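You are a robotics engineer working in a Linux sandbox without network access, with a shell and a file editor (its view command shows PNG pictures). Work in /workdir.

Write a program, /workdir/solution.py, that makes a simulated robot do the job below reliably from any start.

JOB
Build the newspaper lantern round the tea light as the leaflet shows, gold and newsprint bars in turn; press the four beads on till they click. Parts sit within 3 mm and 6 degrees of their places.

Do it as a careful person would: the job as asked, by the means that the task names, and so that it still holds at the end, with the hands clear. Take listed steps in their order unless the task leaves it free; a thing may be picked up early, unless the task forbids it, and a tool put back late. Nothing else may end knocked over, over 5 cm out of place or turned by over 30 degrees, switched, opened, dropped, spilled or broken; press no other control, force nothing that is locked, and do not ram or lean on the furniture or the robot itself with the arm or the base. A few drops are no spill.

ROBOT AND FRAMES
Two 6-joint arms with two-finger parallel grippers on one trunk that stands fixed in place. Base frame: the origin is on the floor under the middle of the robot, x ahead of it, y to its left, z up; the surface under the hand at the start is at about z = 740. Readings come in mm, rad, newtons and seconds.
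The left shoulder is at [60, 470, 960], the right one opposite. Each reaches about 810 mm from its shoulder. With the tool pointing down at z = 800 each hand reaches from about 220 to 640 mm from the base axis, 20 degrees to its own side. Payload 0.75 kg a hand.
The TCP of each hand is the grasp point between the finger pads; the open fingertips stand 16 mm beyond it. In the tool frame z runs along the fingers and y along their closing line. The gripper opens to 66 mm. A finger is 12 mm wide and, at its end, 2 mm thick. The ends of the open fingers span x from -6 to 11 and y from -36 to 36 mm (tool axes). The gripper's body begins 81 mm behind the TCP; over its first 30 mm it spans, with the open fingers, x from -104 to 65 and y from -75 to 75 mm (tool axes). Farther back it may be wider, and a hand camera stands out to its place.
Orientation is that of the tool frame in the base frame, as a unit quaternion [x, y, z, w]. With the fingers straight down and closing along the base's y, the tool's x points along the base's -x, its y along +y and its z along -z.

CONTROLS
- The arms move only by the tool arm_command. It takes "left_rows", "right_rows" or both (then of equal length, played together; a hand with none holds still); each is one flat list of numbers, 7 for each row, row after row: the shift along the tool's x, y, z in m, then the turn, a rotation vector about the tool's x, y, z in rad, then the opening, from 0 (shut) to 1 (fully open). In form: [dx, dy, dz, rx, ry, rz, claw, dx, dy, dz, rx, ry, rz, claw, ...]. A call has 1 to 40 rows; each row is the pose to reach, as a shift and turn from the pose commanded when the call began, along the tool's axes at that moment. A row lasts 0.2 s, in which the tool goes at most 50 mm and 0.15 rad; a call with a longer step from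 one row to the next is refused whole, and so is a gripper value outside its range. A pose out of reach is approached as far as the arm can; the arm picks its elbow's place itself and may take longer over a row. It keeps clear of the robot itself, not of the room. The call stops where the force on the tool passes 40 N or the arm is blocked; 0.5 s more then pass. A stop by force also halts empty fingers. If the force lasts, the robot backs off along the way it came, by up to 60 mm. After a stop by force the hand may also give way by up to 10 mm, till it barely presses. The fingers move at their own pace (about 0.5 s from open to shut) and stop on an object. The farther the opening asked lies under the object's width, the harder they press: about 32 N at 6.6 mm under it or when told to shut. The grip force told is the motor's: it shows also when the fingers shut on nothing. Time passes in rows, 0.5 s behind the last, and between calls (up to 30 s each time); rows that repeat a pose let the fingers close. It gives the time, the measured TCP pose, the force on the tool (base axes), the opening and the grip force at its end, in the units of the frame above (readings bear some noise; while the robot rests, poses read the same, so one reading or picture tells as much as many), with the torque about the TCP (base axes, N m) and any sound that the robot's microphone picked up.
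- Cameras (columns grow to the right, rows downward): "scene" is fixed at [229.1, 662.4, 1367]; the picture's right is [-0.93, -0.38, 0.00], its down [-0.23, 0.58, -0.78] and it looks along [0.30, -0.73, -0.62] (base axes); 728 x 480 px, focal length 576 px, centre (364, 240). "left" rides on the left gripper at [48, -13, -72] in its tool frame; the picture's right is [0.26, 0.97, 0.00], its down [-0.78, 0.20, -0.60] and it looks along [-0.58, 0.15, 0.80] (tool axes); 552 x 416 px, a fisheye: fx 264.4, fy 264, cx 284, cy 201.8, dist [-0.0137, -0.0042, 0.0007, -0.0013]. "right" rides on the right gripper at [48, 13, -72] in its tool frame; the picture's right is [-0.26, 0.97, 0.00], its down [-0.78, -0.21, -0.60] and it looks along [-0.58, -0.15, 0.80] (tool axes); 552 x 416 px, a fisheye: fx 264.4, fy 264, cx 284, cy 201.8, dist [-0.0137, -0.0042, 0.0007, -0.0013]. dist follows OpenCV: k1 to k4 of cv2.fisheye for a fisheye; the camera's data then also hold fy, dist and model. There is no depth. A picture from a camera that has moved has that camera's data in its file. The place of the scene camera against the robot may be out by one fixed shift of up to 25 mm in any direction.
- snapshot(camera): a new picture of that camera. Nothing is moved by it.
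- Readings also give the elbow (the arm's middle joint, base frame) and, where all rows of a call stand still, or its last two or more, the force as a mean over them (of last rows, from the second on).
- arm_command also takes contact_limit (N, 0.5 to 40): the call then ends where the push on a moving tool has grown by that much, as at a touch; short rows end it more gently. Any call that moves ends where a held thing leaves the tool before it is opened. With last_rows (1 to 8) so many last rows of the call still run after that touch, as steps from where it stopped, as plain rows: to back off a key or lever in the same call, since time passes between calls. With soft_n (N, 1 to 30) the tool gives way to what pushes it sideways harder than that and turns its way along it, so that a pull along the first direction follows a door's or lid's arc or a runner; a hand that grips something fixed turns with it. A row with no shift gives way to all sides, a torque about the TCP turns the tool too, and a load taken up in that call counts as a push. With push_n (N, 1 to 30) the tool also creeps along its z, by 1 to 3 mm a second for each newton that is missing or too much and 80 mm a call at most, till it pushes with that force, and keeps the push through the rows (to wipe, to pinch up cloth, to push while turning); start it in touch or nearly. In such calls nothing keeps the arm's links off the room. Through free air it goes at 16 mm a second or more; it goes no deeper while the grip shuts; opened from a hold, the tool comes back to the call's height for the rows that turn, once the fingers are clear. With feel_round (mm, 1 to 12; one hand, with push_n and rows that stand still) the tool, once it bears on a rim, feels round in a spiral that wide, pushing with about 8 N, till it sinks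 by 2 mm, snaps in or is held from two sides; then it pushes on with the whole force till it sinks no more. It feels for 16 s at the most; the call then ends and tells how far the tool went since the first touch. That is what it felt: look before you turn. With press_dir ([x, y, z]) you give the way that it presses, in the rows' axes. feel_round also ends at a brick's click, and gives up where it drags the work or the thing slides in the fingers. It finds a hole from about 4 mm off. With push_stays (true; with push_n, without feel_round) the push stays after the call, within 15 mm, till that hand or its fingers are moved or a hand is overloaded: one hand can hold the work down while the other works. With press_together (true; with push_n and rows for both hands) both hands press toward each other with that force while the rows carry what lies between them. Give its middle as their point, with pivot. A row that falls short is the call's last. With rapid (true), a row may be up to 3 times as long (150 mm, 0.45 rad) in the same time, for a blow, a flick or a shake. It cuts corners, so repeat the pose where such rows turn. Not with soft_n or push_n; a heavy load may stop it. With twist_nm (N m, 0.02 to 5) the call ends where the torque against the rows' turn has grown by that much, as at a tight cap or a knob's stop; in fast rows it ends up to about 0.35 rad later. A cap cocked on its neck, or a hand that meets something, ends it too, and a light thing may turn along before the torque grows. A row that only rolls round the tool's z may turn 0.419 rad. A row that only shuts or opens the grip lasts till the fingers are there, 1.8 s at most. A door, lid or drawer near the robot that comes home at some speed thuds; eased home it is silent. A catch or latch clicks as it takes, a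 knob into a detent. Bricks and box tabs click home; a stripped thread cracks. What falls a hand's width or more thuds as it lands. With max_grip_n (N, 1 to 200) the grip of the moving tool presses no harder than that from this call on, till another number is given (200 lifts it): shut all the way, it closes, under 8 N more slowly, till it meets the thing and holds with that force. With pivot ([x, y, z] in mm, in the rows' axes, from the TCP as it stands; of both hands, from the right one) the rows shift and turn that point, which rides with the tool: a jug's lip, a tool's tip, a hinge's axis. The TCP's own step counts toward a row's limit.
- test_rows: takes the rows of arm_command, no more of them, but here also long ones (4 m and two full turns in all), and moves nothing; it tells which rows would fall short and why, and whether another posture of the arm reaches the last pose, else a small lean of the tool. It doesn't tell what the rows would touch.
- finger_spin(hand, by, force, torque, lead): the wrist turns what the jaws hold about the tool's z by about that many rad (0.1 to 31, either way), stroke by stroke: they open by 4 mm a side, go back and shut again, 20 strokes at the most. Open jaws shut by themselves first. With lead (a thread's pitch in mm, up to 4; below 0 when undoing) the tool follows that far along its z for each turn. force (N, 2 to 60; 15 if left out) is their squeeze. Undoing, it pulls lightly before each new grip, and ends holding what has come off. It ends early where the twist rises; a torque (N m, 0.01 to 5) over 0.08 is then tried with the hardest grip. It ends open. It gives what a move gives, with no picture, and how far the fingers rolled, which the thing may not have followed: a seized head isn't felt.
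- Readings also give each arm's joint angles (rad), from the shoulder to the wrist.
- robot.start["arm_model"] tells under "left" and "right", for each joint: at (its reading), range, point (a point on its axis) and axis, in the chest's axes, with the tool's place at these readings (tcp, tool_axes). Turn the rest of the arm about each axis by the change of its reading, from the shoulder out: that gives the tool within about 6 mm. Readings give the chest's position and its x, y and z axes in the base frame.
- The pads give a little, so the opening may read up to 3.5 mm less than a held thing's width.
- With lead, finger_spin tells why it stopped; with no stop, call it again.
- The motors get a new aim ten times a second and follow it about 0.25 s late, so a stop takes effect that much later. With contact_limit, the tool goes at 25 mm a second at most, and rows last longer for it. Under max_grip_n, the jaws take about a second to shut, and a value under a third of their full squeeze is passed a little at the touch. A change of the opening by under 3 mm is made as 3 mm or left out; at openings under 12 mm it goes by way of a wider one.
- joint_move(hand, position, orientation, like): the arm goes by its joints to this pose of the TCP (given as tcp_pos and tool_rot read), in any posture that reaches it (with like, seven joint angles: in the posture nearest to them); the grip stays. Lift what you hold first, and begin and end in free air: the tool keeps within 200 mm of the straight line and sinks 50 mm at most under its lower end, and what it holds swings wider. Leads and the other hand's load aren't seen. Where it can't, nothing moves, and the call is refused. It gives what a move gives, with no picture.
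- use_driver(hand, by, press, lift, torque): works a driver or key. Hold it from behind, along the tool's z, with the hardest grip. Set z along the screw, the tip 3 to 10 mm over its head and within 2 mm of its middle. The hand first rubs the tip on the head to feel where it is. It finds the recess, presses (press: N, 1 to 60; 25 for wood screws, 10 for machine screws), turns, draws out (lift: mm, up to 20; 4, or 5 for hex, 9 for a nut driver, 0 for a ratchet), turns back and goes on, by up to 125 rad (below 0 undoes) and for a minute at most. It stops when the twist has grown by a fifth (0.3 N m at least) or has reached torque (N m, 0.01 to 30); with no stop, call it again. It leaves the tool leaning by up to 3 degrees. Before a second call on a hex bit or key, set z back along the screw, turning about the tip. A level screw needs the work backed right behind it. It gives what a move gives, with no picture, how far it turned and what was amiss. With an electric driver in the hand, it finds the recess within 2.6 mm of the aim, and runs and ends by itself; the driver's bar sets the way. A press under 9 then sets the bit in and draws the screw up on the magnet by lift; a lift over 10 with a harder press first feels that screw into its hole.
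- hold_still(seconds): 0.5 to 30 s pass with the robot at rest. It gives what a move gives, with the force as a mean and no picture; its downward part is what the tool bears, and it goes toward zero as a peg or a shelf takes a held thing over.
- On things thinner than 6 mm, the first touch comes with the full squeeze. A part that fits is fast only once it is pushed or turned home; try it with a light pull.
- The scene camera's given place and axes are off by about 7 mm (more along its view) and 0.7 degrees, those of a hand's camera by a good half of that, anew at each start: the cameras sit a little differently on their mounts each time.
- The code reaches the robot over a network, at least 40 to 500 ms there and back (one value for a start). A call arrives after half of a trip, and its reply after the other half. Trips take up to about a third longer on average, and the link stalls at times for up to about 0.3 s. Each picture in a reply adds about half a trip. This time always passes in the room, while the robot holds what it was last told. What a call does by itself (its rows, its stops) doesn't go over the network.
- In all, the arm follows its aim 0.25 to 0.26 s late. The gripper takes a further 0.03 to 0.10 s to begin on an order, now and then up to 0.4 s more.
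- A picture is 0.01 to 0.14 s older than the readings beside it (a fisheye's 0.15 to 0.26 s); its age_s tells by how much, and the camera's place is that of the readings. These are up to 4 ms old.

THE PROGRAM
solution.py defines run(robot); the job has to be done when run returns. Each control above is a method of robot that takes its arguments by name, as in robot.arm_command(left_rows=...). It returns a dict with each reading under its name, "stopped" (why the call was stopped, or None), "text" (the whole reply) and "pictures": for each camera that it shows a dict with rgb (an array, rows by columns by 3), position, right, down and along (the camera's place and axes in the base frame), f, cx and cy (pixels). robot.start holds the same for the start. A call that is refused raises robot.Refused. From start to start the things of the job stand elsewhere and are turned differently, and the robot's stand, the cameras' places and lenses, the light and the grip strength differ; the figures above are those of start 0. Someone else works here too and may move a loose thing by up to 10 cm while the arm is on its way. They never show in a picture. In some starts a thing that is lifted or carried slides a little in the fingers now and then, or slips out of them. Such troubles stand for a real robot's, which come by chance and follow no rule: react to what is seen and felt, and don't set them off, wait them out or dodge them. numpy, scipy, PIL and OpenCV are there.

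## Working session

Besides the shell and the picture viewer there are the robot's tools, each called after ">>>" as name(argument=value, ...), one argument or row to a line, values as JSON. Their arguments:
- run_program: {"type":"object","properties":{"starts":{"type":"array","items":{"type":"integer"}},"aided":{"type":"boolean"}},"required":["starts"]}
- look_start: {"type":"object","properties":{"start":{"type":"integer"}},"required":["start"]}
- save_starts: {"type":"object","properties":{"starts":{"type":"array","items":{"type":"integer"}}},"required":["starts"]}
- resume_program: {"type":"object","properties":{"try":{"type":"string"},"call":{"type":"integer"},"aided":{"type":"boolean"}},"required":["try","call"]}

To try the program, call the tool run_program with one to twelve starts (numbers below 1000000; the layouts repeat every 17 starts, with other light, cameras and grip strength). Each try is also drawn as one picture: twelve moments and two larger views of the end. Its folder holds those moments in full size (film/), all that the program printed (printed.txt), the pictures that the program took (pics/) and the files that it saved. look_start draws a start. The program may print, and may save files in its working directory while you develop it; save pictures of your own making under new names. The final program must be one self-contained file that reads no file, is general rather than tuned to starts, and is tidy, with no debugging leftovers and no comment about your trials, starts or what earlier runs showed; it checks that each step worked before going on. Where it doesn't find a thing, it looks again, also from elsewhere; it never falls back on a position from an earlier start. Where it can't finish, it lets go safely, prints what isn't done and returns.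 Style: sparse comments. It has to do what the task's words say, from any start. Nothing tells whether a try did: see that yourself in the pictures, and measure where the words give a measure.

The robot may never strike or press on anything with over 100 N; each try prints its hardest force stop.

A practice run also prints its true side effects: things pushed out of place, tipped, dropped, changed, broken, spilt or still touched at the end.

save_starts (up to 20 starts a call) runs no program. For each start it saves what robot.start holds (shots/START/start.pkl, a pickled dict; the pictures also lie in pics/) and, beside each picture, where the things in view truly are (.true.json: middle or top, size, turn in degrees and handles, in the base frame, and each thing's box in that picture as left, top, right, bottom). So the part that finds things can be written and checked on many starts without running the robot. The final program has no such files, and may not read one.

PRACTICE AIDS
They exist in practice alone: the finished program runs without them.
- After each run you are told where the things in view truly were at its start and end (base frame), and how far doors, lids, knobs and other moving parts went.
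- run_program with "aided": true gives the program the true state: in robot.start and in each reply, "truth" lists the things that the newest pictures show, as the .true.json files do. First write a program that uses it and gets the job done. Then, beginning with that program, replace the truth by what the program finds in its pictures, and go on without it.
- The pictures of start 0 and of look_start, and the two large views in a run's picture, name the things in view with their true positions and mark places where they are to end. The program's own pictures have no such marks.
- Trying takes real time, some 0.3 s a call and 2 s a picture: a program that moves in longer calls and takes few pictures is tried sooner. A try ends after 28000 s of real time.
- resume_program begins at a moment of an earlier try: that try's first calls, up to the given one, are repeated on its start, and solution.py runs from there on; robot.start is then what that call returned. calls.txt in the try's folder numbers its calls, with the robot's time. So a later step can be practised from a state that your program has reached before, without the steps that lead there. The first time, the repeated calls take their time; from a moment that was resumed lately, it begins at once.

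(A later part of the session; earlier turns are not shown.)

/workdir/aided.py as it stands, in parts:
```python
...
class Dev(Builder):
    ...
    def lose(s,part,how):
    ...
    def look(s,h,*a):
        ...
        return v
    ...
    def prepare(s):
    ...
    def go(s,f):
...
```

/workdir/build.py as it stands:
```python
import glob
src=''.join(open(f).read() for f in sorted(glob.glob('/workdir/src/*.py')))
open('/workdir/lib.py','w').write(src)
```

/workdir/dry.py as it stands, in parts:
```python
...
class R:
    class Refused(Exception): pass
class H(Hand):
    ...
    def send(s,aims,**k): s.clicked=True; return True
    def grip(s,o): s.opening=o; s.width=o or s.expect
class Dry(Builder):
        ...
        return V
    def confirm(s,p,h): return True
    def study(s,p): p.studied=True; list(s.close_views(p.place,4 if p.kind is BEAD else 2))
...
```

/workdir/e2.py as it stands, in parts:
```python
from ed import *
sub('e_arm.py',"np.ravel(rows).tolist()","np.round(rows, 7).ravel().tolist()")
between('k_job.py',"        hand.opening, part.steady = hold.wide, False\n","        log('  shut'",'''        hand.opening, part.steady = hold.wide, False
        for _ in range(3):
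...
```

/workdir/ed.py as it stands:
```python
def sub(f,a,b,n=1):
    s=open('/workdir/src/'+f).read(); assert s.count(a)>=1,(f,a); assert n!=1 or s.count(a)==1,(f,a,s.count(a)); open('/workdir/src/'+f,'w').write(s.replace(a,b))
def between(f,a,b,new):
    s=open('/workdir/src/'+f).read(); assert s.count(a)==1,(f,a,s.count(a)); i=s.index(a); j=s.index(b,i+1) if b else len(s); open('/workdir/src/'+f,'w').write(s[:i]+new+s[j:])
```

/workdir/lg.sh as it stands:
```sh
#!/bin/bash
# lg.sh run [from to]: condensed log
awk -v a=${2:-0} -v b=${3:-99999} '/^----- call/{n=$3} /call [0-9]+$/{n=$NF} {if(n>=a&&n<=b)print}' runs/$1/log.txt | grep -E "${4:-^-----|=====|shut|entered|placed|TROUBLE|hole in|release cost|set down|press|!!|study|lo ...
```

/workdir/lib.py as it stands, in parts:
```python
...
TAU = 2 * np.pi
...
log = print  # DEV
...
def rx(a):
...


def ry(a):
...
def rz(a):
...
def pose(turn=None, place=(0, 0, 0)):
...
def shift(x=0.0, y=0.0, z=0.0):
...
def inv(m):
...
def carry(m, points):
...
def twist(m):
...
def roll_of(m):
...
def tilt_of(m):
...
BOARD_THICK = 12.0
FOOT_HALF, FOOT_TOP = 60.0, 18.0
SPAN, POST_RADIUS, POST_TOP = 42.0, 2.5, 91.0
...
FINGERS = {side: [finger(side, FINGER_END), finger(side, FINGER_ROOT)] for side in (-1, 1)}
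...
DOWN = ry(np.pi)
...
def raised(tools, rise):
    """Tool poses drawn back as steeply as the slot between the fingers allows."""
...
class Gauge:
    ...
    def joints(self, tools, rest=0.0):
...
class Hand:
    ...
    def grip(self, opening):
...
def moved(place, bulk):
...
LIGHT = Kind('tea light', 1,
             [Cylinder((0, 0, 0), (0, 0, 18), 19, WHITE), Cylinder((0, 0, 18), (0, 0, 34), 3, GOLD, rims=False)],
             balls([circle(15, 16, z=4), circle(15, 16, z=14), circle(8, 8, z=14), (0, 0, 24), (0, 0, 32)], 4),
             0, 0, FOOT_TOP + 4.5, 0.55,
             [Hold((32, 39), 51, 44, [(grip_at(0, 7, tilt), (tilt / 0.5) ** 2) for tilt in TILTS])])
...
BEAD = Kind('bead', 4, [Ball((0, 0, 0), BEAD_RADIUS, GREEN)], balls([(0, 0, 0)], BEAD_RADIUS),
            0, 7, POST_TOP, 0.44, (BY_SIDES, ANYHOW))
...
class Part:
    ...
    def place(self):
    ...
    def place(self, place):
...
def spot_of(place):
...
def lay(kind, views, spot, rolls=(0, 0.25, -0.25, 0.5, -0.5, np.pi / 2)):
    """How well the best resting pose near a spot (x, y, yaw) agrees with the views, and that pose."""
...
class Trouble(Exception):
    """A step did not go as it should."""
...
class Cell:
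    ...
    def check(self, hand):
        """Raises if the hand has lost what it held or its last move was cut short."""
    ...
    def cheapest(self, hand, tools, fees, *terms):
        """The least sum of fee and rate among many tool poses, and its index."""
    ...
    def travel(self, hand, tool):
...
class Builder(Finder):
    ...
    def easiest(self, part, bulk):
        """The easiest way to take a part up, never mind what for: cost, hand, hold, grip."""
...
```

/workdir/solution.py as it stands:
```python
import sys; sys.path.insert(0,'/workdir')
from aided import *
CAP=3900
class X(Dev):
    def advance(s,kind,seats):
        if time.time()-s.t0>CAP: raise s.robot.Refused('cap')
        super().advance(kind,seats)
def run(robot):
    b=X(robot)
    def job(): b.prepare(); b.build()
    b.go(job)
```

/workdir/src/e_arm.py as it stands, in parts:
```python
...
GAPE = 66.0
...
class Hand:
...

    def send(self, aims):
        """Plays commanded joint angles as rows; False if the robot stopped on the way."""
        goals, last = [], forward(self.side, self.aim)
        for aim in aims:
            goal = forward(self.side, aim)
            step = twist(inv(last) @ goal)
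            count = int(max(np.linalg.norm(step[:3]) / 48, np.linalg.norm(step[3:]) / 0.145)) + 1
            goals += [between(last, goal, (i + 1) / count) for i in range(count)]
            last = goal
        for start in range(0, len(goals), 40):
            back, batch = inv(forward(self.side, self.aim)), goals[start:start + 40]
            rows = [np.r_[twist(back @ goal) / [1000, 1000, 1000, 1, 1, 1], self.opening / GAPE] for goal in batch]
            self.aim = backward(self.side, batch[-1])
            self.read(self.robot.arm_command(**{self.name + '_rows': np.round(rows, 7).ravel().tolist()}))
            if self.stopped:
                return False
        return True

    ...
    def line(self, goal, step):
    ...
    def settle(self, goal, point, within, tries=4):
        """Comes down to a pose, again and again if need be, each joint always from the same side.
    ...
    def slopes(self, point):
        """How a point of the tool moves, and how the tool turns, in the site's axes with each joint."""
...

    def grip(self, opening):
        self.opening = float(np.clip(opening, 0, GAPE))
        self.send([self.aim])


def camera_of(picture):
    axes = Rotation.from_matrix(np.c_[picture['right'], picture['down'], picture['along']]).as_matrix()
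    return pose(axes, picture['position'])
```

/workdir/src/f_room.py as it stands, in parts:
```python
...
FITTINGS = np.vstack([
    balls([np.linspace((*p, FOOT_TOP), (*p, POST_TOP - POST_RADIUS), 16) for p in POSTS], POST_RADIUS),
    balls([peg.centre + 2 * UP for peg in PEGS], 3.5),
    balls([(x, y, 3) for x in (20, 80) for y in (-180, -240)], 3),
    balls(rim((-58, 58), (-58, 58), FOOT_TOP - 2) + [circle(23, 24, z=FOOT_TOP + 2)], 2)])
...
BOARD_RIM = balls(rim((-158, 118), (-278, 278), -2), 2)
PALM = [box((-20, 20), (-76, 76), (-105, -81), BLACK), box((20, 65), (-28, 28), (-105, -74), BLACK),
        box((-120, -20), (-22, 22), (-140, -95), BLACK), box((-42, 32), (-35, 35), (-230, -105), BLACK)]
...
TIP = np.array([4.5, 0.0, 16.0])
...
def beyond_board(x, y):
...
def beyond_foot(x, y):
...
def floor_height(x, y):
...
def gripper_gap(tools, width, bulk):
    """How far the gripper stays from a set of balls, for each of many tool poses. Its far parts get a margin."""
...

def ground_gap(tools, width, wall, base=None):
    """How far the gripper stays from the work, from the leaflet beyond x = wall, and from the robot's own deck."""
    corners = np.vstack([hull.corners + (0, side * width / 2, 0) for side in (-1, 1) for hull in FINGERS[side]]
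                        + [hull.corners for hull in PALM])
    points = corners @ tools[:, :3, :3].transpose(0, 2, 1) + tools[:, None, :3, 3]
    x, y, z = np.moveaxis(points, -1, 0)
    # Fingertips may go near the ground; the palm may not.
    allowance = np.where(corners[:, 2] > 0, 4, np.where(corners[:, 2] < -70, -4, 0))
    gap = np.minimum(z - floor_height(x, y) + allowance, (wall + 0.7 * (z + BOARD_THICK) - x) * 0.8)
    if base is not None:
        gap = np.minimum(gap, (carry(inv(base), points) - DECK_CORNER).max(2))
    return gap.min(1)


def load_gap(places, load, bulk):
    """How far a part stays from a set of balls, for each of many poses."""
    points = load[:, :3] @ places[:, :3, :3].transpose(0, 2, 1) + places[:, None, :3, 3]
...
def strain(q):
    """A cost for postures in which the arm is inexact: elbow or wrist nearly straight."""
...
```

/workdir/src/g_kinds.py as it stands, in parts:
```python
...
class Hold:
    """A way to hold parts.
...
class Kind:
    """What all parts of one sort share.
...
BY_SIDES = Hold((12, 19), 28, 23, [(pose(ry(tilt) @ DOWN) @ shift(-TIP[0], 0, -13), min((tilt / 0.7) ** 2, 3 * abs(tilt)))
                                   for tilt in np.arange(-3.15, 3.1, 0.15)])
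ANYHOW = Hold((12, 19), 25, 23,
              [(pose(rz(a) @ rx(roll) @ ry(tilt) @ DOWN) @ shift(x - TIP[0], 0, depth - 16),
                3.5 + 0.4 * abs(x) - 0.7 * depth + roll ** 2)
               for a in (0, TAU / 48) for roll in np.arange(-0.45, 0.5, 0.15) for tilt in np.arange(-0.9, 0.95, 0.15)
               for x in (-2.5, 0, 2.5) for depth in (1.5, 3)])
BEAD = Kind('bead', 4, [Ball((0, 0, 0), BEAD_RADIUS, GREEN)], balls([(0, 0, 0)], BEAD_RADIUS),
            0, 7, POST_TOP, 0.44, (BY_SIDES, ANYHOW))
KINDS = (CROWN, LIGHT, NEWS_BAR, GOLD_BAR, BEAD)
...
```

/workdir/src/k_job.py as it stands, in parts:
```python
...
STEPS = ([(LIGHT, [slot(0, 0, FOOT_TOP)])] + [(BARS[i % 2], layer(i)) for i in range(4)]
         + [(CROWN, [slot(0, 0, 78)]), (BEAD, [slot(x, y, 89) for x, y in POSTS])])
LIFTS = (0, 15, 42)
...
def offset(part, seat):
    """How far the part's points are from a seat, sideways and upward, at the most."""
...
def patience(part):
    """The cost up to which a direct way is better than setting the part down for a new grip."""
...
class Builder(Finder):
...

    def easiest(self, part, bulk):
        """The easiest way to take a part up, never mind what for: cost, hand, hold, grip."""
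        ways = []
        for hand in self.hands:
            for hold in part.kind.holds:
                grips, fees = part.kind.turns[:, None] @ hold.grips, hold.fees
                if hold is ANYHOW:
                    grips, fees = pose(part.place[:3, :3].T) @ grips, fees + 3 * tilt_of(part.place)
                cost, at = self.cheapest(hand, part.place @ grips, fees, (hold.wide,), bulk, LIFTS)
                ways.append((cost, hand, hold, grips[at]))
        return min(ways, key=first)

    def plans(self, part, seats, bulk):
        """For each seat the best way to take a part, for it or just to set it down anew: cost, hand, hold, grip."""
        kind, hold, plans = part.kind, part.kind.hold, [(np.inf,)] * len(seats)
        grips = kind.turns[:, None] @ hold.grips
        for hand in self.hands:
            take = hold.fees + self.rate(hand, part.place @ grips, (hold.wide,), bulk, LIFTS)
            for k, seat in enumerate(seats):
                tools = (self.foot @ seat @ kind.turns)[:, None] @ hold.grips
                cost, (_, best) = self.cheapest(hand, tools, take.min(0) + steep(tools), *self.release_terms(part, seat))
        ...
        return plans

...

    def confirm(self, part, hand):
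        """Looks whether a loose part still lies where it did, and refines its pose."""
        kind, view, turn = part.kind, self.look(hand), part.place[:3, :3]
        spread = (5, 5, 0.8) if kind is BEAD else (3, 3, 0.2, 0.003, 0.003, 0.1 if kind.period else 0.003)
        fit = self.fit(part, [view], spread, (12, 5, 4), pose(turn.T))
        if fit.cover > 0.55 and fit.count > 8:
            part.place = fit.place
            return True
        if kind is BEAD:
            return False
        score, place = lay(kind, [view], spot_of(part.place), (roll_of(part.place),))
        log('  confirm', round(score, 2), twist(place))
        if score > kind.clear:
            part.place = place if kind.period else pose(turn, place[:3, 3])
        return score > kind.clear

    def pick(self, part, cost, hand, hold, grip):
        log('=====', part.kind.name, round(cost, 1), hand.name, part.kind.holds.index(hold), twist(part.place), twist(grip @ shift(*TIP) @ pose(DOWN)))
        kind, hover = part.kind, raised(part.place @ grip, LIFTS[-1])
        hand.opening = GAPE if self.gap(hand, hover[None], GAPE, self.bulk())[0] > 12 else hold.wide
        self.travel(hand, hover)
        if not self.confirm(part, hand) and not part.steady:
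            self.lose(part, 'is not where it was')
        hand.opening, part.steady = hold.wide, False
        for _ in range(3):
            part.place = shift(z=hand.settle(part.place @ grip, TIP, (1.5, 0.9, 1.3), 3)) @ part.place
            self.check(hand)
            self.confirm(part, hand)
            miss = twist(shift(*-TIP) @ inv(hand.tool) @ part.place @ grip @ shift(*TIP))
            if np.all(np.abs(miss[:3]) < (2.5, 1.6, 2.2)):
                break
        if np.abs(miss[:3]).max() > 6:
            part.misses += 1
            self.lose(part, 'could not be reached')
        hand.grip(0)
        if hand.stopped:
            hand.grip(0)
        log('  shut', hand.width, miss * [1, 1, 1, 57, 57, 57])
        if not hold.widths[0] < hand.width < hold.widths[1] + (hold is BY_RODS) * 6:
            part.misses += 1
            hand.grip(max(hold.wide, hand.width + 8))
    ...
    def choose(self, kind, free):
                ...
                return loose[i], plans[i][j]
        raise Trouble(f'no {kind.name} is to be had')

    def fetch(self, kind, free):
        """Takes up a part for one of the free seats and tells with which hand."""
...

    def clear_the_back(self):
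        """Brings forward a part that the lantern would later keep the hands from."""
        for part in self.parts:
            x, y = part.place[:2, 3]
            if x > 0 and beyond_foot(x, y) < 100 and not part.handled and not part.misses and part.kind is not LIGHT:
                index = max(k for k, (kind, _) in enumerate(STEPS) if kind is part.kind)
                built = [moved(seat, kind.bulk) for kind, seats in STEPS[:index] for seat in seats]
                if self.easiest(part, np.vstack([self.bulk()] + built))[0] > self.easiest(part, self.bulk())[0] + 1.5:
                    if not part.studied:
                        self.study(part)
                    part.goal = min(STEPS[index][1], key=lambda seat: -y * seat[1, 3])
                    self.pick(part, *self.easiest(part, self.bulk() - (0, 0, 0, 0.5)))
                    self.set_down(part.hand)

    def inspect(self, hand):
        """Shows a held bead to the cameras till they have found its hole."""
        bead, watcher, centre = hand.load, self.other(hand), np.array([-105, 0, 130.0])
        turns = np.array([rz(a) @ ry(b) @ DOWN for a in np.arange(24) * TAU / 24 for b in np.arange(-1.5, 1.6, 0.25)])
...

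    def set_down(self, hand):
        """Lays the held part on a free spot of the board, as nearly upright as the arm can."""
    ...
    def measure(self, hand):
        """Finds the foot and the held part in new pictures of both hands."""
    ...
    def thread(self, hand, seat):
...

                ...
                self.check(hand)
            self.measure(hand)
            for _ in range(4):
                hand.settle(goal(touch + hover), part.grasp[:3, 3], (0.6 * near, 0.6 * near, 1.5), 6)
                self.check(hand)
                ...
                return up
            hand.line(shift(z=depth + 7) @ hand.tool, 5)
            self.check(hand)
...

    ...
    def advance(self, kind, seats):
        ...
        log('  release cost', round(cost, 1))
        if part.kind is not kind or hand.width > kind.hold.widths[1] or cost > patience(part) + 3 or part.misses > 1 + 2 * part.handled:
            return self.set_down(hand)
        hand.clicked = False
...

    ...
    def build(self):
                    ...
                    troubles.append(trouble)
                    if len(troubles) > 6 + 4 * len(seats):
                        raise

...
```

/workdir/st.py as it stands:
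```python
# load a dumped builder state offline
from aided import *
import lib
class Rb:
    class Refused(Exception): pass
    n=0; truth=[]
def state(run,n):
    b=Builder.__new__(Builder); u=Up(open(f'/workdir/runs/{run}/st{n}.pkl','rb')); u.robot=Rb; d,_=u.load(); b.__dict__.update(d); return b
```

```bash
cd /workdir && cp -r src old/s4 && ls runs | tail -30 | tr '\n' ' ' && echo && ./lg.sh 027_start35 545 575 '.' | head -60
```

```text
021_start6 022_start0 022_start1 022_start2 022_start3 022_start4 022_start5 022_start7 022_start8 023_start10 023_start11 023_start12 023_start13 023_start14 023_start15 023_start16 023_start9 024_start18 024_start19 024_start23 024_start25 025_start11 025_start13 025_start14 025_start8 026_start11 027_start35 027_start40 027_start43 027_start46 
----- call 545 sim 1149 real 1825
 vantage right 1.2 [ 0.47 0.9 1.12 0.58 0.76 -1.12]
 look right [-0.26 -0.42 -0.06 0.05 -0.03 0.03] 1.0 66
 vantage right 6.52 [ 0.44 0.9 1.17 0.81 0.75 -2.39]
 look right [ 0.37 -0.37 0.93 -0.04 0.04 -0.04] 0.96 118
 study bead 0.65 [130.2 -20.08 -5. 0. 0. 0. ]
 fit bead [-0.92 -1.55 0.64 0. 0. 0. ] 0.99 48
 [129.28 -22.43 -4.36] TRUE [129. -23. -4.] yaw -126 tilt 0 call 549
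 hole 0.0 [0.57 0.51 0.64]
 lies bead [129.28 -22.43 -4.36] yaw 0 tilt 0 TRUE [129. -23. -4.] yaw -126 tilt 0
 vantage right 11.14 [ 0.44 0.74 1.49 0.96 0.56 -0.47]
 look right [-0.67 -0.36 -0.18 0.02 -0.09 -0.02] 0.91 115
 fit bead [-0.89 -1.8 0.78 0. 0. 0. ] 0.99 64
 [129.32 -22.67 -4.22] TRUE [129. -23. -4.] yaw -126 tilt 0 call 551
 hole 0.0 [0.57 0.51 0.64]
 lies bead [129.32 -22.67 -4.22] yaw 0 tilt 0 TRUE [129. -23. -4.] yaw -126 tilt 0
 vantage right 16.36 [ 0.44 0.9 1.17 0.81 0.75 -2.39]
 look right [ 0.27 -0.38 0.66 -0.06 0.02 -0.02] 0.97 116
 fit bead [-0.93 -1.78 0.87 0. 0. 0. ] 1.0 80
 [129.28 -22.66 -4.13] TRUE [129. -23. -4.] yaw -126 tilt 0 call 553
 hole 0.0 [0.57 0.51 0.64]
 lies bead [129.28 -22.66 -4.13] yaw 0 tilt 0 TRUE [129. -23. -4.] yaw -126 tilt 0
===== bead 11.6 right 1 [129.28 -22.66 -4.13 0. 0. 0. ] [ 2.73 2.39 -1.45 0.55 -0.31 0.41]
 look right [-0.22 -0.28 0.14 0.14 -0.07 0.09] 1.0 113
 fit bead [-0.02 -0.37 -0.13 0. 0. 0. ] 1.0 16
 [129.26 -23.03 -4.26] TRUE [129. -23. -4.] yaw -126 tilt 0 call 555
 settle [ 2.3 -2.1 3.38]
 settle [ 1. -0.74 3.39]
 held up 3.79
 settle [-2.75 1.08 0.09]
 settle [-1.63 0.99 -0.3 ]
 look right [-0.16 -0.11 -0.02 0.06 -0.01 0.05] 0.96 128
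 fit bead [-2.48 -1.56 -0.73 0. 0. 0. ] 0.98 16
 [126.78 -24.6 -1.2 ] TRUE [129. -22. -4.] yaw -126 tilt 0 call 560
 settle [-0.37 -0.67 0.86]
 look right [ 0.13 -0.06 0.13 0.02 -0. 0.02] 0.97 120
 fit bead [-0.61 -0.23 -0.09 0. 0. 0. ] 0.83 16
 [126.17 -24.83 -1.29] TRUE [129. -22. -4.] yaw -126 tilt 0 call 562
 shut 0.0 [ 1.15 0.13 -0.15 -0.34 -0.22 0.25]
 lose TRUE [171. 13. -4.] yaw -162 tilt 112
TROUBLE a bead was not caught
 vantage right 0.5 [0.44 0.71 1.1 0.32 1.33 1.09]
 look right [-0.25 0.34 -0.36 0.04 0.1 -0.04] 0.97 197
 vantage left 0.6 [0.66 0.72 1.13 0.32 0.96 2.06]
 look left [-0.43 0.03 -0.32 -0. 0.06 0.01] 0.95 184
 find bead 0.63 [172. 14. -5. 0. 0. 0.]
 fit bead [-1. -0.24 1.54 0. 0. 0. ] 0.87 32
 [171. 13.76 -3.46] TRUE [171. 13. -4.] yaw -162 tilt 112 call 569
 hole 0.01 [0.07 0.86 0.5 ]
 lies bead [171. 13.76 -3.46] yaw 0 tilt 0 TRUE [171. 13. -4.] yaw -162 tilt 112
 find bead 0.45 [ 284. -168. -5. 0. 0. 0.]
----- call 569 sim 1206 real 1901
===== bead 12.3 right 0 [ 107.27 -317.21 -2.82 -1.31 1.45 0. ] [ 2.59 1.5 0.24 0.43 -1.61 0.4 ]
 look right [ 0.15 -0.13 0.13 0.03 -0.01 -0.04] 1.0 75
 fit bead [-0.05 0.12 0.22 0. 0. 0. ] 1.0 16
 [ 107.33 -316.99 -2.94] TRUE [ 108. -316. -4.] yaw -6 tilt 109 call 571
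 settle [1.16 0.27 1.98]
 settle [ 0.2 0.24 -0.72]
 look right [-0.01 0.02 -0.01 0. 0. 0. ] 1.0 35
 fit bead [ 0.11 -0.15 0.1 0. 0. 0. ] 1.0 16
```

```bash
cd /workdir && for r in runs/02[5-7]_*; do echo $r; awk '/^=====/{p=1;s=0} /settle/{s=1} p&&s&&/confirm|held up/{printf "%s %s; ", $1,$2=="up"?$3:$2} /shut/{if(p)printf "| "; p=0}' $r/log.txt; echo; done
```

```text
runs/025_start11
| | confirm 0.81; | | | confirm 1.04; confirm 1.13; | | | | | | | | | | | | | | | 
runs/025_start13
| | | confirm 1.15; | | | | confirm 0.93; confirm 0.89; | | | | | | | | | | | | | | 
runs/025_start14
| | | | | | | | 
runs/025_start8
| | | | | | | | | | | | | | | | | | | | 
runs/026_start11

runs/027_start35
| | | | | | | | | | | | | held 3.79; | | | | 
runs/027_start40
| | | | | | confirm 0.32; | | confirm 0.74; confirm 1.07; confirm 0.33; | | | | | | | held 2.26; | | | 
runs/027_start43
confirm 0.67; confirm 0.66; | | | | confirm 1.86; | | | | held 2.35; | | held 1.85; confirm 0.48; | | | | | | | | 
runs/027_start46
confirm 0.61; confirm 0.66; confirm 0.61; | | held 2.31; confirm 1.59; held 2.26; confirm 1.65; held 2.28; confirm 1.55; | | | held 11.88; confirm -0.01; confirm 0.01; | | | | held 2.67; | | | | | | | | | | | | awk: fatal: cannot open file `runs/026_start11/log.txt' for reading: No such file or directory
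```

```bash
cd /workdir && cat > e3.py <<'EOF'
from ed import *
between('f_room.py',"    # Fingertips may go near the ground; the palm may not.","    if base is not None:",
"""    # Fingertips may go near the ground; the palm may not.
    height = z - floor_height(x, y)
    height += np.where(corners[:, 2] > 0, np.minimum(2 * height, 4), np.where(corners[:, 2] < -70, -4, 0))
    gap = np.minimum(height, (wall + 0.7 * (z + BOARD_THICK) - x) * 0.8)
""")
EOF
python e3.py && python build.py && cat > t48.py <<'EOF'
from st import *
import itertools
b=state('027_start35',545)
p=[p for p in b.parts if p.kind is BEAD and p.place[0,3]>120 and abs(p.place[1,3]+22)<10][0]
p.place=shift(129.2,-22.7,-4.5)
print(b.wall, b.hands[1].gauge.site[:3,3])
for name,bulk in (('full',b.bulk()),('bare',np.vstack([FITTINGS,BOARD_RIM,p.bulk]))):
  for sq in (0,1.5,3):
    c,h,hold,g=b.easiest(p,bulk-(0,0,0,sq)); T=p.place@g
    print(name,sq,round(c,1),h.name,BEAD.holds.index(hold),twist(g@shift(*TIP)@pose(DOWN)),gripper_gap(T[None],hold.wide,BOARD_RIM),ground_gap(T[None],hold.wide,np.inf),gripper_gap(T[None],hold.wide,bulk))
# fine search
h=b.hands[1]; R=np.random.default_rng(0); N=150000
a,roll,tilt,x,y,d=[R.uniform(l,u,N) for l,u in ((-0.2,1.3),(-0.5,0.6),(-1.2,0),(-3.5,3.5),(-2,2),(1,3.5))]
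T=np.array([p.place@pose(rz(a[i])@rx(roll[i])@ry(tilt[i])@DOWN)@shift(x[i]-TIP[0],y[i],d[i]-16) for i in range(N)])
ok=strain(h.gauge.joints(T))<9
for w in (25,22):
    idx=np.flatnonzero(ok&(np.abs(y)<(w-18)/2-1.2))
    g0=ground_gap(T[idx],w,b.wall); idx=idx[g0>1]
    near=BOARD_RIM[np.linalg.norm(BOARD_RIM[:,:3]-p.place[:3,3],axis=1)<60]
    g1=gripper_gap(T[idx],w,near); o=np.argsort(-np.minimum(g1,ground_gap(T[idx],w,b.wall)))[:6]
    for i,k in zip(idx[o],o): print(w,np.array([a[i],roll[i],tilt[i],x[i],y[i],d[i]]),'rim %.1f ground %.1f all %.1f strain %.1f'%(g1[k],ground_gap(T[i:i+1],w,b.wall)[0],gripper_gap(T[i:i+1],w,b.bulk(p))[0],strain(h.gauge.joints(T[i]))))
EOF
python t48.py
```

```text
152.0 [445. -80. 752.]
full 0 inf left 0 [-0.03  0.    3.    0.    3.13  0.  ] [3.8] [-251.88] [3.8]
full 1.5 inf left 0 [-0.03  0.    3.    0.    3.13  0.  ] [3.8] [-251.88] [3.8]
full 3 5.6 right 1 [ 2.67  2.36 -1.6   0.29 -0.38  0.61] [-2.28] [5.43] [-2.28]
bare 0 inf left 0 [-0.03  0.    3.    0.    3.13  0.  ] [3.8] [-251.88] [3.8]
bare 1.5 5.2 right 1 [ 2.48  1.52 -0.25  0.4  -0.36  0.44] [0.55] [3.85] [0.55]
bare 3 4.4 right 1 [ 2.48  1.52 -0.25  0.4  -0.36  0.44] [0.55] [3.85] [0.55]
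25 [ 0.2   0.3  -0.35 -3.43  1.59  1.4 ] rim 4.5 ground 6.3 all -17.5 strain 0.9
25 [ 0.16  0.27 -0.3  -3.07 -0.41  1.8 ] rim 4.4 ground 4.8 all -14.0 strain 2.0
25 [ 0.14  0.22 -0.37 -3.43 -0.8   2.54] rim 4.1 ground 4.6 all -20.9 strain 1.0
25 [ 0.12  0.19 -0.34 -3.3  -0.06  3.37] rim 3.9 ground 4.1 all -18.8 strain 2.2
25 [ 0.25  0.33 -0.42 -3.24  1.72  1.56] rim 3.7 ground 5.3 all -18.9 strain 0.3
25 [ 0.24  0.29 -0.32 -3.3   1.17  1.12] rim 3.7 ground 6.6 all -14.8 strain 1.8
22 [ 0.16  0.27 -0.3  -3.07 -0.41  1.8 ] rim 4.4 ground 6.0 all -14.0 strain 2.0
22 [ 0.12  0.19 -0.34 -3.3  -0.06  3.37] rim 3.9 ground 4.9 all -18.8 strain 2.2
22 [ 0.15  0.36 -0.28 -3.06 -0.54  1.59] rim 4.1 ground 3.8 all -11.2 strain 1.6
22 [ 0.27  0.31 -0.33 -2.89 -0.67  1.04] rim 3.7 ground 6.2 all -13.0 strain 1.5
22 [ 0.25  0.27 -0.32 -3.45 -0.4   1.09] rim 3.6 ground 6.8 all -14.8 strain 1.9
22 [ 0.12  0.16 -0.41 -3.01 -0.57  1.05] rim 3.6 ground 7.9 all -24.1 strain 0.9
```

```bash
cd /workdir && cat > t48.py <<'EOF'
from st import *
b=state('027_start35',545)
p=[p for p in b.parts if p.kind is BEAD and p.place[0,3]>120 and abs(p.place[1,3]+22)<10][0]
p.place=shift(129.2,-22.7,-4.5)
R=np.random.default_rng(0); N=100000
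for h,sg in ((b.hands[1],1),(b.hands[0],-1)):
  a,roll,tilt,x,y,d=[R.uniform(l,u,N) for l,u in ((-0.2,1.3),(-0.5,0.8),(-1.2,0),(-3.5,3.5),(-2,2),(1,3.5))]
  a*=sg; roll*=sg
  T=np.array([p.place@pose(rz(a[i])@rx(roll[i])@ry(tilt[i])@DOWN)@shift(x[i]-TIP[0],y[i],d[i]-16) for i in range(N)])
  ok=strain(h.gauge.joints(T))<9
  for name,bulk in (('bare',np.vstack([FITTINGS,BOARD_RIM])),('full',b.bulk(p))):
   for w in (25,22):
    idx=np.flatnonzero(ok&(np.abs(y)<(w-18)/2-1.2))
    if not len(idx): continue
    g0=ground_gap(T[idx],w,b.wall); idx=idx[g0>1]; g0=g0[g0>1]
    near=BOARD_RIM[np.linalg.norm(BOARD_RIM[:,:3]-p.place[:3,3],axis=1)<60]
    g1=gripper_gap(T[idx],w,near); idx,g0,g1=idx[g1>0],g0[g1>0],g1[g1>0]
    if not len(idx): continue
    g2=gripper_gap(T[idx],w,bulk); o=np.argsort(-np.minimum(g2,g0))[:3]
    for i,k in zip(idx[o],o): print(h.name,name,w,np.array([a[i],roll[i],tilt[i],x[i],y[i],d[i]]),'rim %.1f ground %.1f all %.1f strain %.1f'%(g1[k],g0[k],g2[k],strain(h.gauge.joints(T[i]))))
print([(q.kind.name,q.place[:3,3].round()) for q in b.parts if q.seat is None])
EOF
python t48.py
```

```text
right bare 25 [ 0.4   0.43 -0.36 -3.41  0.96  1.12] rim 2.8 ground 2.7 all 2.7 strain 1.2
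right bare 25 [ 0.57  0.43 -0.5  -3.36  1.02  1.09] rim 2.1 ground 2.4 all 2.1 strain 0.2
right bare 25 [ 0.49  0.32 -0.42 -3.44  0.51  1.85] rim 1.9 ground 3.8 all 1.6 strain 0.7
right bare 22 [ 0.44  0.41 -0.42 -3.22  0.72  1.77] rim 2.9 ground 3.0 all 2.4 strain 0.5
right bare 22 [ 0.44  0.41 -0.4  -2.25 -0.09  1.07] rim 2.0 ground 2.8 all 2.0 strain 0.7
right bare 22 [ 0.5   0.39 -0.44 -3.09 -0.41  1.68] rim 2.0 ground 2.3 all 2.0 strain 0.4
right full 25 [ 0.57  0.43 -0.5  -3.36  1.02  1.09] rim 2.1 ground 2.4 all 2.1 strain 0.2
right full 25 [ 0.58  0.39 -0.47 -3.2   1.58  1.38] rim 1.5 ground 3.5 all 1.5 strain 0.5
right full 25 [ 0.57  0.37 -0.49 -3.36  1.22  2.39] rim 1.3 ground 1.4 all 1.3 strain 0.3
right full 22 [ 0.51  0.45 -0.49 -3.16  0.35  1.6 ] rim 2.5 ground 1.5 all 1.4 strain 0.2
right full 22 [ 0.5   0.39 -0.44 -3.09 -0.41  1.68] rim 2.0 ground 2.3 all 0.8 strain 0.4
right full 22 [ 0.57  0.32 -0.48 -3.17  0.64  1.08] rim 1.0 ground 6.3 all 0.7 strain 0.3
[('bead', array([ 107., -317.,   -3.])), ('bead', array([129., -23.,  -4.]))]
```

```bash
cd /workdir && cat > e4.py <<'EOF'
from ed import *
between('f_room.py',"def ground_gap(tools, width, wall, base=None):","    if base is not None:",
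'''def ground_gap(tools, width, wall, base=None):
    """How far the gripper stays from the work, from the leaflet beyond x = wall, and from the robot's own deck."""
    corners = [hull.corners for hull in PALM]
    for side, (end, root) in FINGERS.items():
        edges = np.linspace(end.corners[:4], end.corners[4:], 19)[1:6].reshape(-1, 3)
        corners.append(np.vstack([end.corners, edges, root.corners]) + (0, side * width / 2, 0))
    corners = np.vstack(corners)
    points = corners @ tools[:, :3, :3].transpose(0, 2, 1) + tools[:, None, :3, 3]
    x, y, z = np.moveaxis(points, -1, 0)
    gap = z + BOARD_THICK
    for out, up in ((beyond_board(x, y), z), (beyond_foot(x, y), z - FOOT_TOP)):
        gap = np.minimum(gap, np.where((out > 0) & (up > 0), np.hypot(out, up), np.maximum(out, up)))
    # Fingertips may go near the ground; the palm may not.
    gap += np.where(corners[:, 2] > 0, np.minimum(2 * gap, 4), np.where(corners[:, 2] < -70, -4, 0))
    gap = np.minimum(gap, (wall + 0.7 * (z + BOARD_THICK) - x) * 0.8)
''')
between('g_kinds.py',"ANYHOW = Hold(","BEAD = Kind(","ANYHOW = Hold((12, 19), 24, 23, [(pose(), 2.5)])\n")
sub('g_kinds.py',"0, 7, POST_TOP, 0.44, (BY_SIDES, ANYHOW))","0, 7, POST_TOP, 0.44, [BY_SIDES])")
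between('k_job.py',"    def easiest(self, part, bulk):","    def plans(",
'''    def roomiest(self, hand, bead, bulk):
        """The grip on a bead that leaves the most room, never mind its hole, sought ever closer round the best ones."""
        low, high = np.array([(-np.pi, -0.6, -1.2, -3.2, -0.7, 1.5), (np.pi, 0.6, 1.2, 3.2, 0.7, 3)])
        random = np.random.default_rng(bead.misses)
        values = random.uniform(low, high, (2500, 6))
        for spread in (0.1, 0.07, 0.05, 0.03, 0.015, 0):
            turns = Rotation.from_euler('ZXY', values[:, :3]).as_matrix() @ DOWN
            tools = np.array([pose(turn, bead.place[:3, 3] + turn @ (off - TIP)) for turn, off in zip(turns, values[:, 3:])])
            fees = 3.5 + 3 * tilt_of(bead.place) + 0.25 * np.abs(values[:, 3]) - 0.5 * values[:, 5] + values[:, 1] ** 2
            cost = fees + strain(hand.gauge.joints(tools))
            best = np.argsort(cost)[:400]
            gap = np.min([self.gap(hand, raised(tools[best], rise), ANYHOW.wide, bulk) for rise in LIFTS], 0)
            best = best[np.argsort(cost[best] + 5 * np.maximum(1 - gap / 6, 0) ** 2)[:15]]
            values = np.clip(values[best] + spread * np.minimum(high - low, 3) * random.normal(size=(16, 15, 6)), low, high)
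            values = values.reshape(-1, 6)
        cost, at = self.cheapest(hand, tools[best], fees[best], (ANYHOW.wide,), bulk, LIFTS)
        return cost, hand, ANYHOW, inv(bead.place) @ tools[best][at]

    def easiest(self, part, bulk):
        """The easiest way to take a part up, never mind what for: cost, hand, hold, grip."""
        ways = []
        for hand, hold in product(self.hands, part.kind.holds):
            grips = part.kind.turns[:, None] @ hold.grips
            cost, at = self.cheapest(hand, part.place @ grips, hold.fees, (hold.wide,), bulk, LIFTS)
            ways.append((cost, hand, hold, grips[at]))
        if part.kind is BEAD and min(map(first, ways)) > 2.5 + 3 * tilt_of(part.place):
            ways += [self.roomiest(hand, part, bulk) for hand in self.hands]
        return min(ways, key=first)

''')
EOF
python e4.py && python build.py && sed -i 's/^HOLDS=.*/HOLDS=[h for k in KINDS for h in k.holds]+[ANYHOW]/' aided.py && cat > t49.py <<'EOF'
from st import *
import time
b=state('027_start35',545)
p=[p for p in b.parts if p.kind is BEAD and p.place[0,3]>120 and abs(p.place[1,3]+22)<10][0]
for pl in ((129.2,-22.7,-4.5),(133,-59,-5),(171,13,-4),(129,0,-4.5)):
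  p.place=shift(*pl); b.wall=max(152,pl[0]+17)
  for name,bulk in (('full',b.bulk()),('bare',np.vstack([FITTINGS,BOARD_RIM,p.bulk]))):
   for sq in (0,1.5,3):
    t=time.time(); c,h,hold,g=b.easiest(p,bulk-(0,0,0,sq)); T=p.place@g
    print(pl,name,sq,round(c,1),h.name,hold is ANYHOW,Rotation.from_matrix(T[:3,:3]@DOWN).as_euler('ZXY'),TIP-carry(inv(T),p.place[:3,3]),gripper_gap(T[None],hold.wide,BOARD_RIM),ground_gap(T[None],hold.wide,np.inf),gripper_gap(T[None],hold.wide,bulk),'%.1fs'%(time.time()-t))
EOF
python t49.py
```

```text
(129.2, -22.7, -4.5) full 0 inf left False [-0.    0.    3.13] [-0.  0.  3.] [3.8] [-239.88] [3.8] 3.1s
(129.2, -22.7, -4.5) full 1.5 5.7 right True [ 0.53  0.39 -0.45] [-3.19  0.44  1.95] [1.79] [1.51] [1.52] 3.1s
(129.2, -22.7, -4.5) full 3 5.6 right True [ 0.49  0.39 -0.46] [-3.18  0.44  2.1 ] [2.08] [1.1] [-1.03] 2.9s
(129.2, -22.7, -4.5) bare 0 5.1 right True [ 0.49  0.39 -0.48] [-3.2   0.69  1.85] [2.14] [1.97] [2.14] 0.9s
(129.2, -22.7, -4.5) bare 1.5 5.4 right True [ 0.47  0.38 -0.43] [-2.75  0.56  1.85] [1.86] [1.62] [1.86] 0.9s
(129.2, -22.7, -4.5) bare 3 4.6 right True [ 0.48  0.33 -0.48] [-3.09  0.32  2.07] [1.56] [2.54] [1.15] 0.9s
(133, -59, -5) full 0 3.9 right True [ 0.27  0.22 -0.36] [-1.85  0.34  2.27] [3.86] [3.52] [2.82] 2.7s
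(133, -59, -5) full 1.5 3.3 right True [ 0.26  0.17 -0.38] [-2.18  0.04  2.5 ] [3.72] [4.53] [2.61] 2.7s
(133, -59, -5) full 3 2.7 right True [ 0.28  0.12 -0.39] [-1.19  0.11  2.79] [1.72] [4.66] [1.72] 2.7s
(133, -59, -5) bare 0 3.7 right True [ 0.26  0.19 -0.38] [-1.07  0.59  2.57] [2.82] [2.88] [2.59] 0.9s
(133, -59, -5) bare 1.5 3.3 right True [ 0.36  0.19 -0.41] [-1.78  0.51  2.12] [3.] [4.7] [2.64] 0.8s
(133, -59, -5) bare 3 2.8 right True [ 0.23  0.14 -0.41] [-1.68  0.49  2.4 ] [2.95] [5.6] [2.69] 0.9s
(171, 13, -4) full 0 inf left False [-0.    0.    3.13] [-0.  0.  3.] [43.23] [-239.38] [5.22] 2.6s
(171, 13, -4) full 1.5 inf left False [-0.    0.    3.13] [-0.  0.  3.] [43.23] [-239.38] [5.22] 2.6s
(171, 13, -4) full 3 7.8 right True [ 0.74  0.11 -0.82] [ 0.78 -0.2   2.32] [-1.2] [2.48] [-2.05] 2.6s
(171, 13, -4) bare 0 7.3 right True [ 1.04 -0.25 -0.78] [-1.3  -0.03  2.08] [4.82] [2.86] [3.11] 0.8s
(171, 13, -4) bare 1.5 6.3 right True [ 0.84 -0.09 -0.79] [ 0.36 -0.55  2.25] [4.43] [4.71] [2.61] 0.8s
(171, 13, -4) bare 3 6.3 right True [ 0.97 -0.22 -0.77] [-1.9   0.19  2.45] [6.67] [4.27] [2.99] 0.8s
(129, 0, -4.5) full 0 inf left False [-0.    0.    3.13] [-0.  0.  3.] [3.61] [-239.88] [3.61] 3.2s
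(129, 0, -4.5) full 1.5 inf left False [-0.    0.    3.13] [-0.  0.  3.] [3.61] [-239.88] [3.61] 3.0s
(129, 0, -4.5) full 3 inf left False [-0.    0.    3.13] [-0.  0.  3.] [3.61] [-239.88] [3.61] 3.1s
(129, 0, -4.5) bare 0 inf left False [-0.    0.    3.13] [-0.  0.  3.] [3.61] [-239.88] [3.61] 0.9s
(129, 0, -4.5) bare 1.5 inf left False [-0.    0.    3.13] [-0.  0.  3.] [3.61] [-239.88] [3.61] 0.9s
(129, 0, -4.5) bare 3 6.6 right True [ 0.66  0.4  -0.63] [-3.18 -0.43  1.52] [0.73] [0.65] [-2.33] 0.9s
```

```bash
cd /workdir && cat > e5.py <<'EOF'
from ed import *
sub('e_arm.py','''    def send(self, aims):''','''    def send(self, aims, **limits):''')
sub('e_arm.py','''np.round(rows, 7).ravel().tolist()}))''','''np.round(rows, 7).ravel().tolist()}, **limits))''')
between('e_arm.py',"    def grip(self, opening):","\n\ndef camera_of",
'''    def stir(self, point, toward):
        """Circles a point of the tool about a spot beside it, by the wrist alone, whose joints give way most easily."""
        per_mm = np.linalg.pinv(self.slopes(point)[:2, 3:5], 0.2)
        sizes = np.r_[np.linspace(1.4, 2.6, 7), np.linspace(2.6, 0, 13)]
        self.send([self.aim + np.r_[0, 0, 0, per_mm @ (toward + size * rz(k * TAU / 8)[:2, 0]), 0] for k, size in enumerate(sizes)])

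    def grip(self, opening, force=200):
        self.opening = float(np.clip(opening, 0, GAPE))
        self.send([self.aim], max_grip_n=force)
''')
between('k_job.py',"    def confirm(self, part, hand):","        log('  shut'",
'''    def confirm(self, part, hand):
        """Looks whether a loose part still lies where it did, refines its pose, and tells how sure that is; 1 is sure."""
        kind, view, turn = part.kind, self.look(hand), part.place[:3, :3]
        spread = (5, 5, 0.8) if kind is BEAD else (3, 3, 0.2, 0.003, 0.003, 0.1 if kind.period else 0.003)
        fit = self.fit(part, [view], spread, (12, 5, 4), pose(turn.T))
        if fit.cover > 0.55 and fit.count > 8:
            part.place = fit.place
            return 1
        if kind is BEAD:
            return fit.cover
        score, place = lay(kind, [view], spot_of(part.place), (roll_of(part.place),))
        log('  confirm', round(score, 2), twist(place))
        if score > kind.clear:
            part.place = place if kind.period else pose(turn, place[:3, 3])
        return score / kind.clear

    def pick(self, part, cost, hand, hold, grip):
        log('=====', part.kind.name, round(cost, 1), hand.name, 9 if hold is ANYHOW else part.kind.holds.index(hold), twist(part.place), twist(grip @ shift(*TIP) @ pose(DOWN)))
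        kind, hover = part.kind, raised(part.place @ grip, LIFTS[-1])
        hand.opening = GAPE if self.gap(hand, hover[None], GAPE, self.bulk())[0] > 12 else hold.wide
        self.travel(hand, hover)
        if self.confirm(part, hand) < 1 and not part.steady:
            self.lose(part, 'is not where it was')
        hand.opening, part.steady = hold.wide, False
        for _ in range(4):
            rise = hand.settle(part.place @ grip, TIP, (1.5, 0.9, 1.3), 3)
            self.check(hand)
            if kind is not BEAD and rise < 3.5:
                part.place = shift(z=rise) @ part.place
            sure = self.confirm(part, hand)
            miss = twist(shift(*-TIP) @ inv(hand.tool) @ part.place @ grip @ shift(*TIP))
            x, _, depth = TIP - carry(inv(hand.tool), part.place[:3, 3])
            within = np.abs(miss[:3]).max() < 4.5 and (kind is not BEAD or (abs(x) < 4.5 and depth > 0.4))
            if rise > 5 or (within and np.all(np.abs(miss[:3]) < (2.5, 1.6, 2.2))):
                break
        log('  there', x, depth, sure)
        if not within or (sure < 0.2 and rise):
            part.misses += 1
            self.lose(part, 'could not be reached')
        # A bead that is only just between the fingertips would shoot away from a firm grip.
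        force = 7 if hold is ANYHOW else 200
        hand.grip(0, force)
        if hand.stopped:
            hand.grip(0, force)
''')
between('k_job.py',"        raise Trouble(f'no {kind.name} is to be had')","    def fetch(",
'''        if loose:
            self.lose(loose[0], 'is out of reach')
        raise Trouble(f'no {kind.name} is to be seen')

''')
between('k_job.py',"    def clear_the_back(self):","    def inspect(",
'''    def clear_the_back(self):
        """Brings forward a part that the lantern would later keep the hands from."""
        for part in self.parts:
            x, y = part.place[:2, 3]
            if x > 0 and beyond_foot(x, y) < 100 and not part.handled and part.misses < 4 and part.kind is not LIGHT:
                index = max(k for k, (kind, _) in enumerate(STEPS) if kind is part.kind)
                built = [moved(seat, kind.bulk) for kind, seats in STEPS[:index] for seat in seats]
                plan = self.easiest(part, self.bulk() - (0, 0, 0, 1))
                if self.easiest(part, np.vstack([self.bulk()] + built))[0] > plan[0] + 1.5:
                    if not part.studied:
                        self.study(part)
                        return self.clear_the_back()
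                    part.goal = min(STEPS[index][1], key=lambda seat: -y * seat[1, 3])
                    self.pick(part, *plan)
                    self.set_down(part.hand)

''')
between('k_job.py',"            self.measure(hand)\n            aside, up = offset(part, self.foot @ seat)\n            log('  entered'","            hand.line(shift(z=depth + 7)",
'''            for stirs in range(3):
                self.measure(hand)
                aside, up = offset(part, self.foot @ seat)
                log('  entered', aside, up, touch)
                if aside < 2.5 and up < touch - min(2.5, touch / 3):
                    return up
                if aside > 2.5 or stirs == 2:
                    break
                # It has stuck on the tip of a post.
                hand.stir(part.grasp[:3, 3], (self.foot @ seat - part.place)[:2, 3])
                self.check(hand)
''')
sub('k_job.py',"        if part.kind is not kind or hand.width > kind.hold.widths[1] or cost > patience(part) + 3 or part.misses > 1 + 2 * part.handled:\n",
"        ill_held = part.hold is ANYHOW or hand.width > kind.hold.widths[1] or part.misses > 1 + 2 * part.handled\n        if part.kind is not kind or ill_held or cost > patience(part) + 3:\n")
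sub('k_job.py',"6 + 4 * len(seats)","10 + 4 * len(seats)")
EOF
python e5.py && python build.py && sed -i 's/def grip(s,o):/def grip(s,o,f=0):/; s/def confirm(s,p,h): return True/def confirm(s,p,h): return 1/' dry.py && cat > x_back.py <<'EOF'
import sys; sys.path.insert(0,'/workdir')
from aided import *
class X(Dev):
    def advance(s,kind,seats):
        if kind is not BEAD or time.time()-s.t0>1300: raise s.robot.Refused('cap')
        super().advance(kind,seats)
def run(robot):
    b=X(robot)
    def job():
        b.prepare()
        try: b.build()
        except b.robot.Refused: pass
        STEPS[:]=[STEPS[-1]]
        b.build()
    b.go(job)
EOF
cp x_back.py solution.py; (timeout 500 python dry.py 1 3 2>&1 | cut -c1-160 | tail -40)
```

```text
#### layout 1 14 [(0, 0), (0, 0), (0, 109), (0, 0)] 12s
===== bead 13.7 right 9 [129.43 -22.63  -4.88   0.     0.     0.  ]
  set down 2.4 [-95.   100.     6.69  -0.09   0.17   1.59]
75s
#### layout 3 14 [(0, 0), (0, 0), (0, 0), (0, 0)] 11s
  set down 1.1 [   5.   -125.      6.2    -0.05   -0.03    1.05]
===== bead 10.5 right 9 [132.79 -59.08  -4.11   0.     0.     0.  ]
  set down 2.3 [-95.   100.     6.82  -0.17   0.16   1.62]
91s
```

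```bash
cd /workdir && python - <<'EOF'
from ed import *
sub('k_job.py',"for kind, seats in STEPS[:index] for seat in seats]","for kind, seats in STEPS[:index + 1] for seat in seats]")
EOF
python build.py && cp x_back.py solution.py
```

```text
(no output)
```

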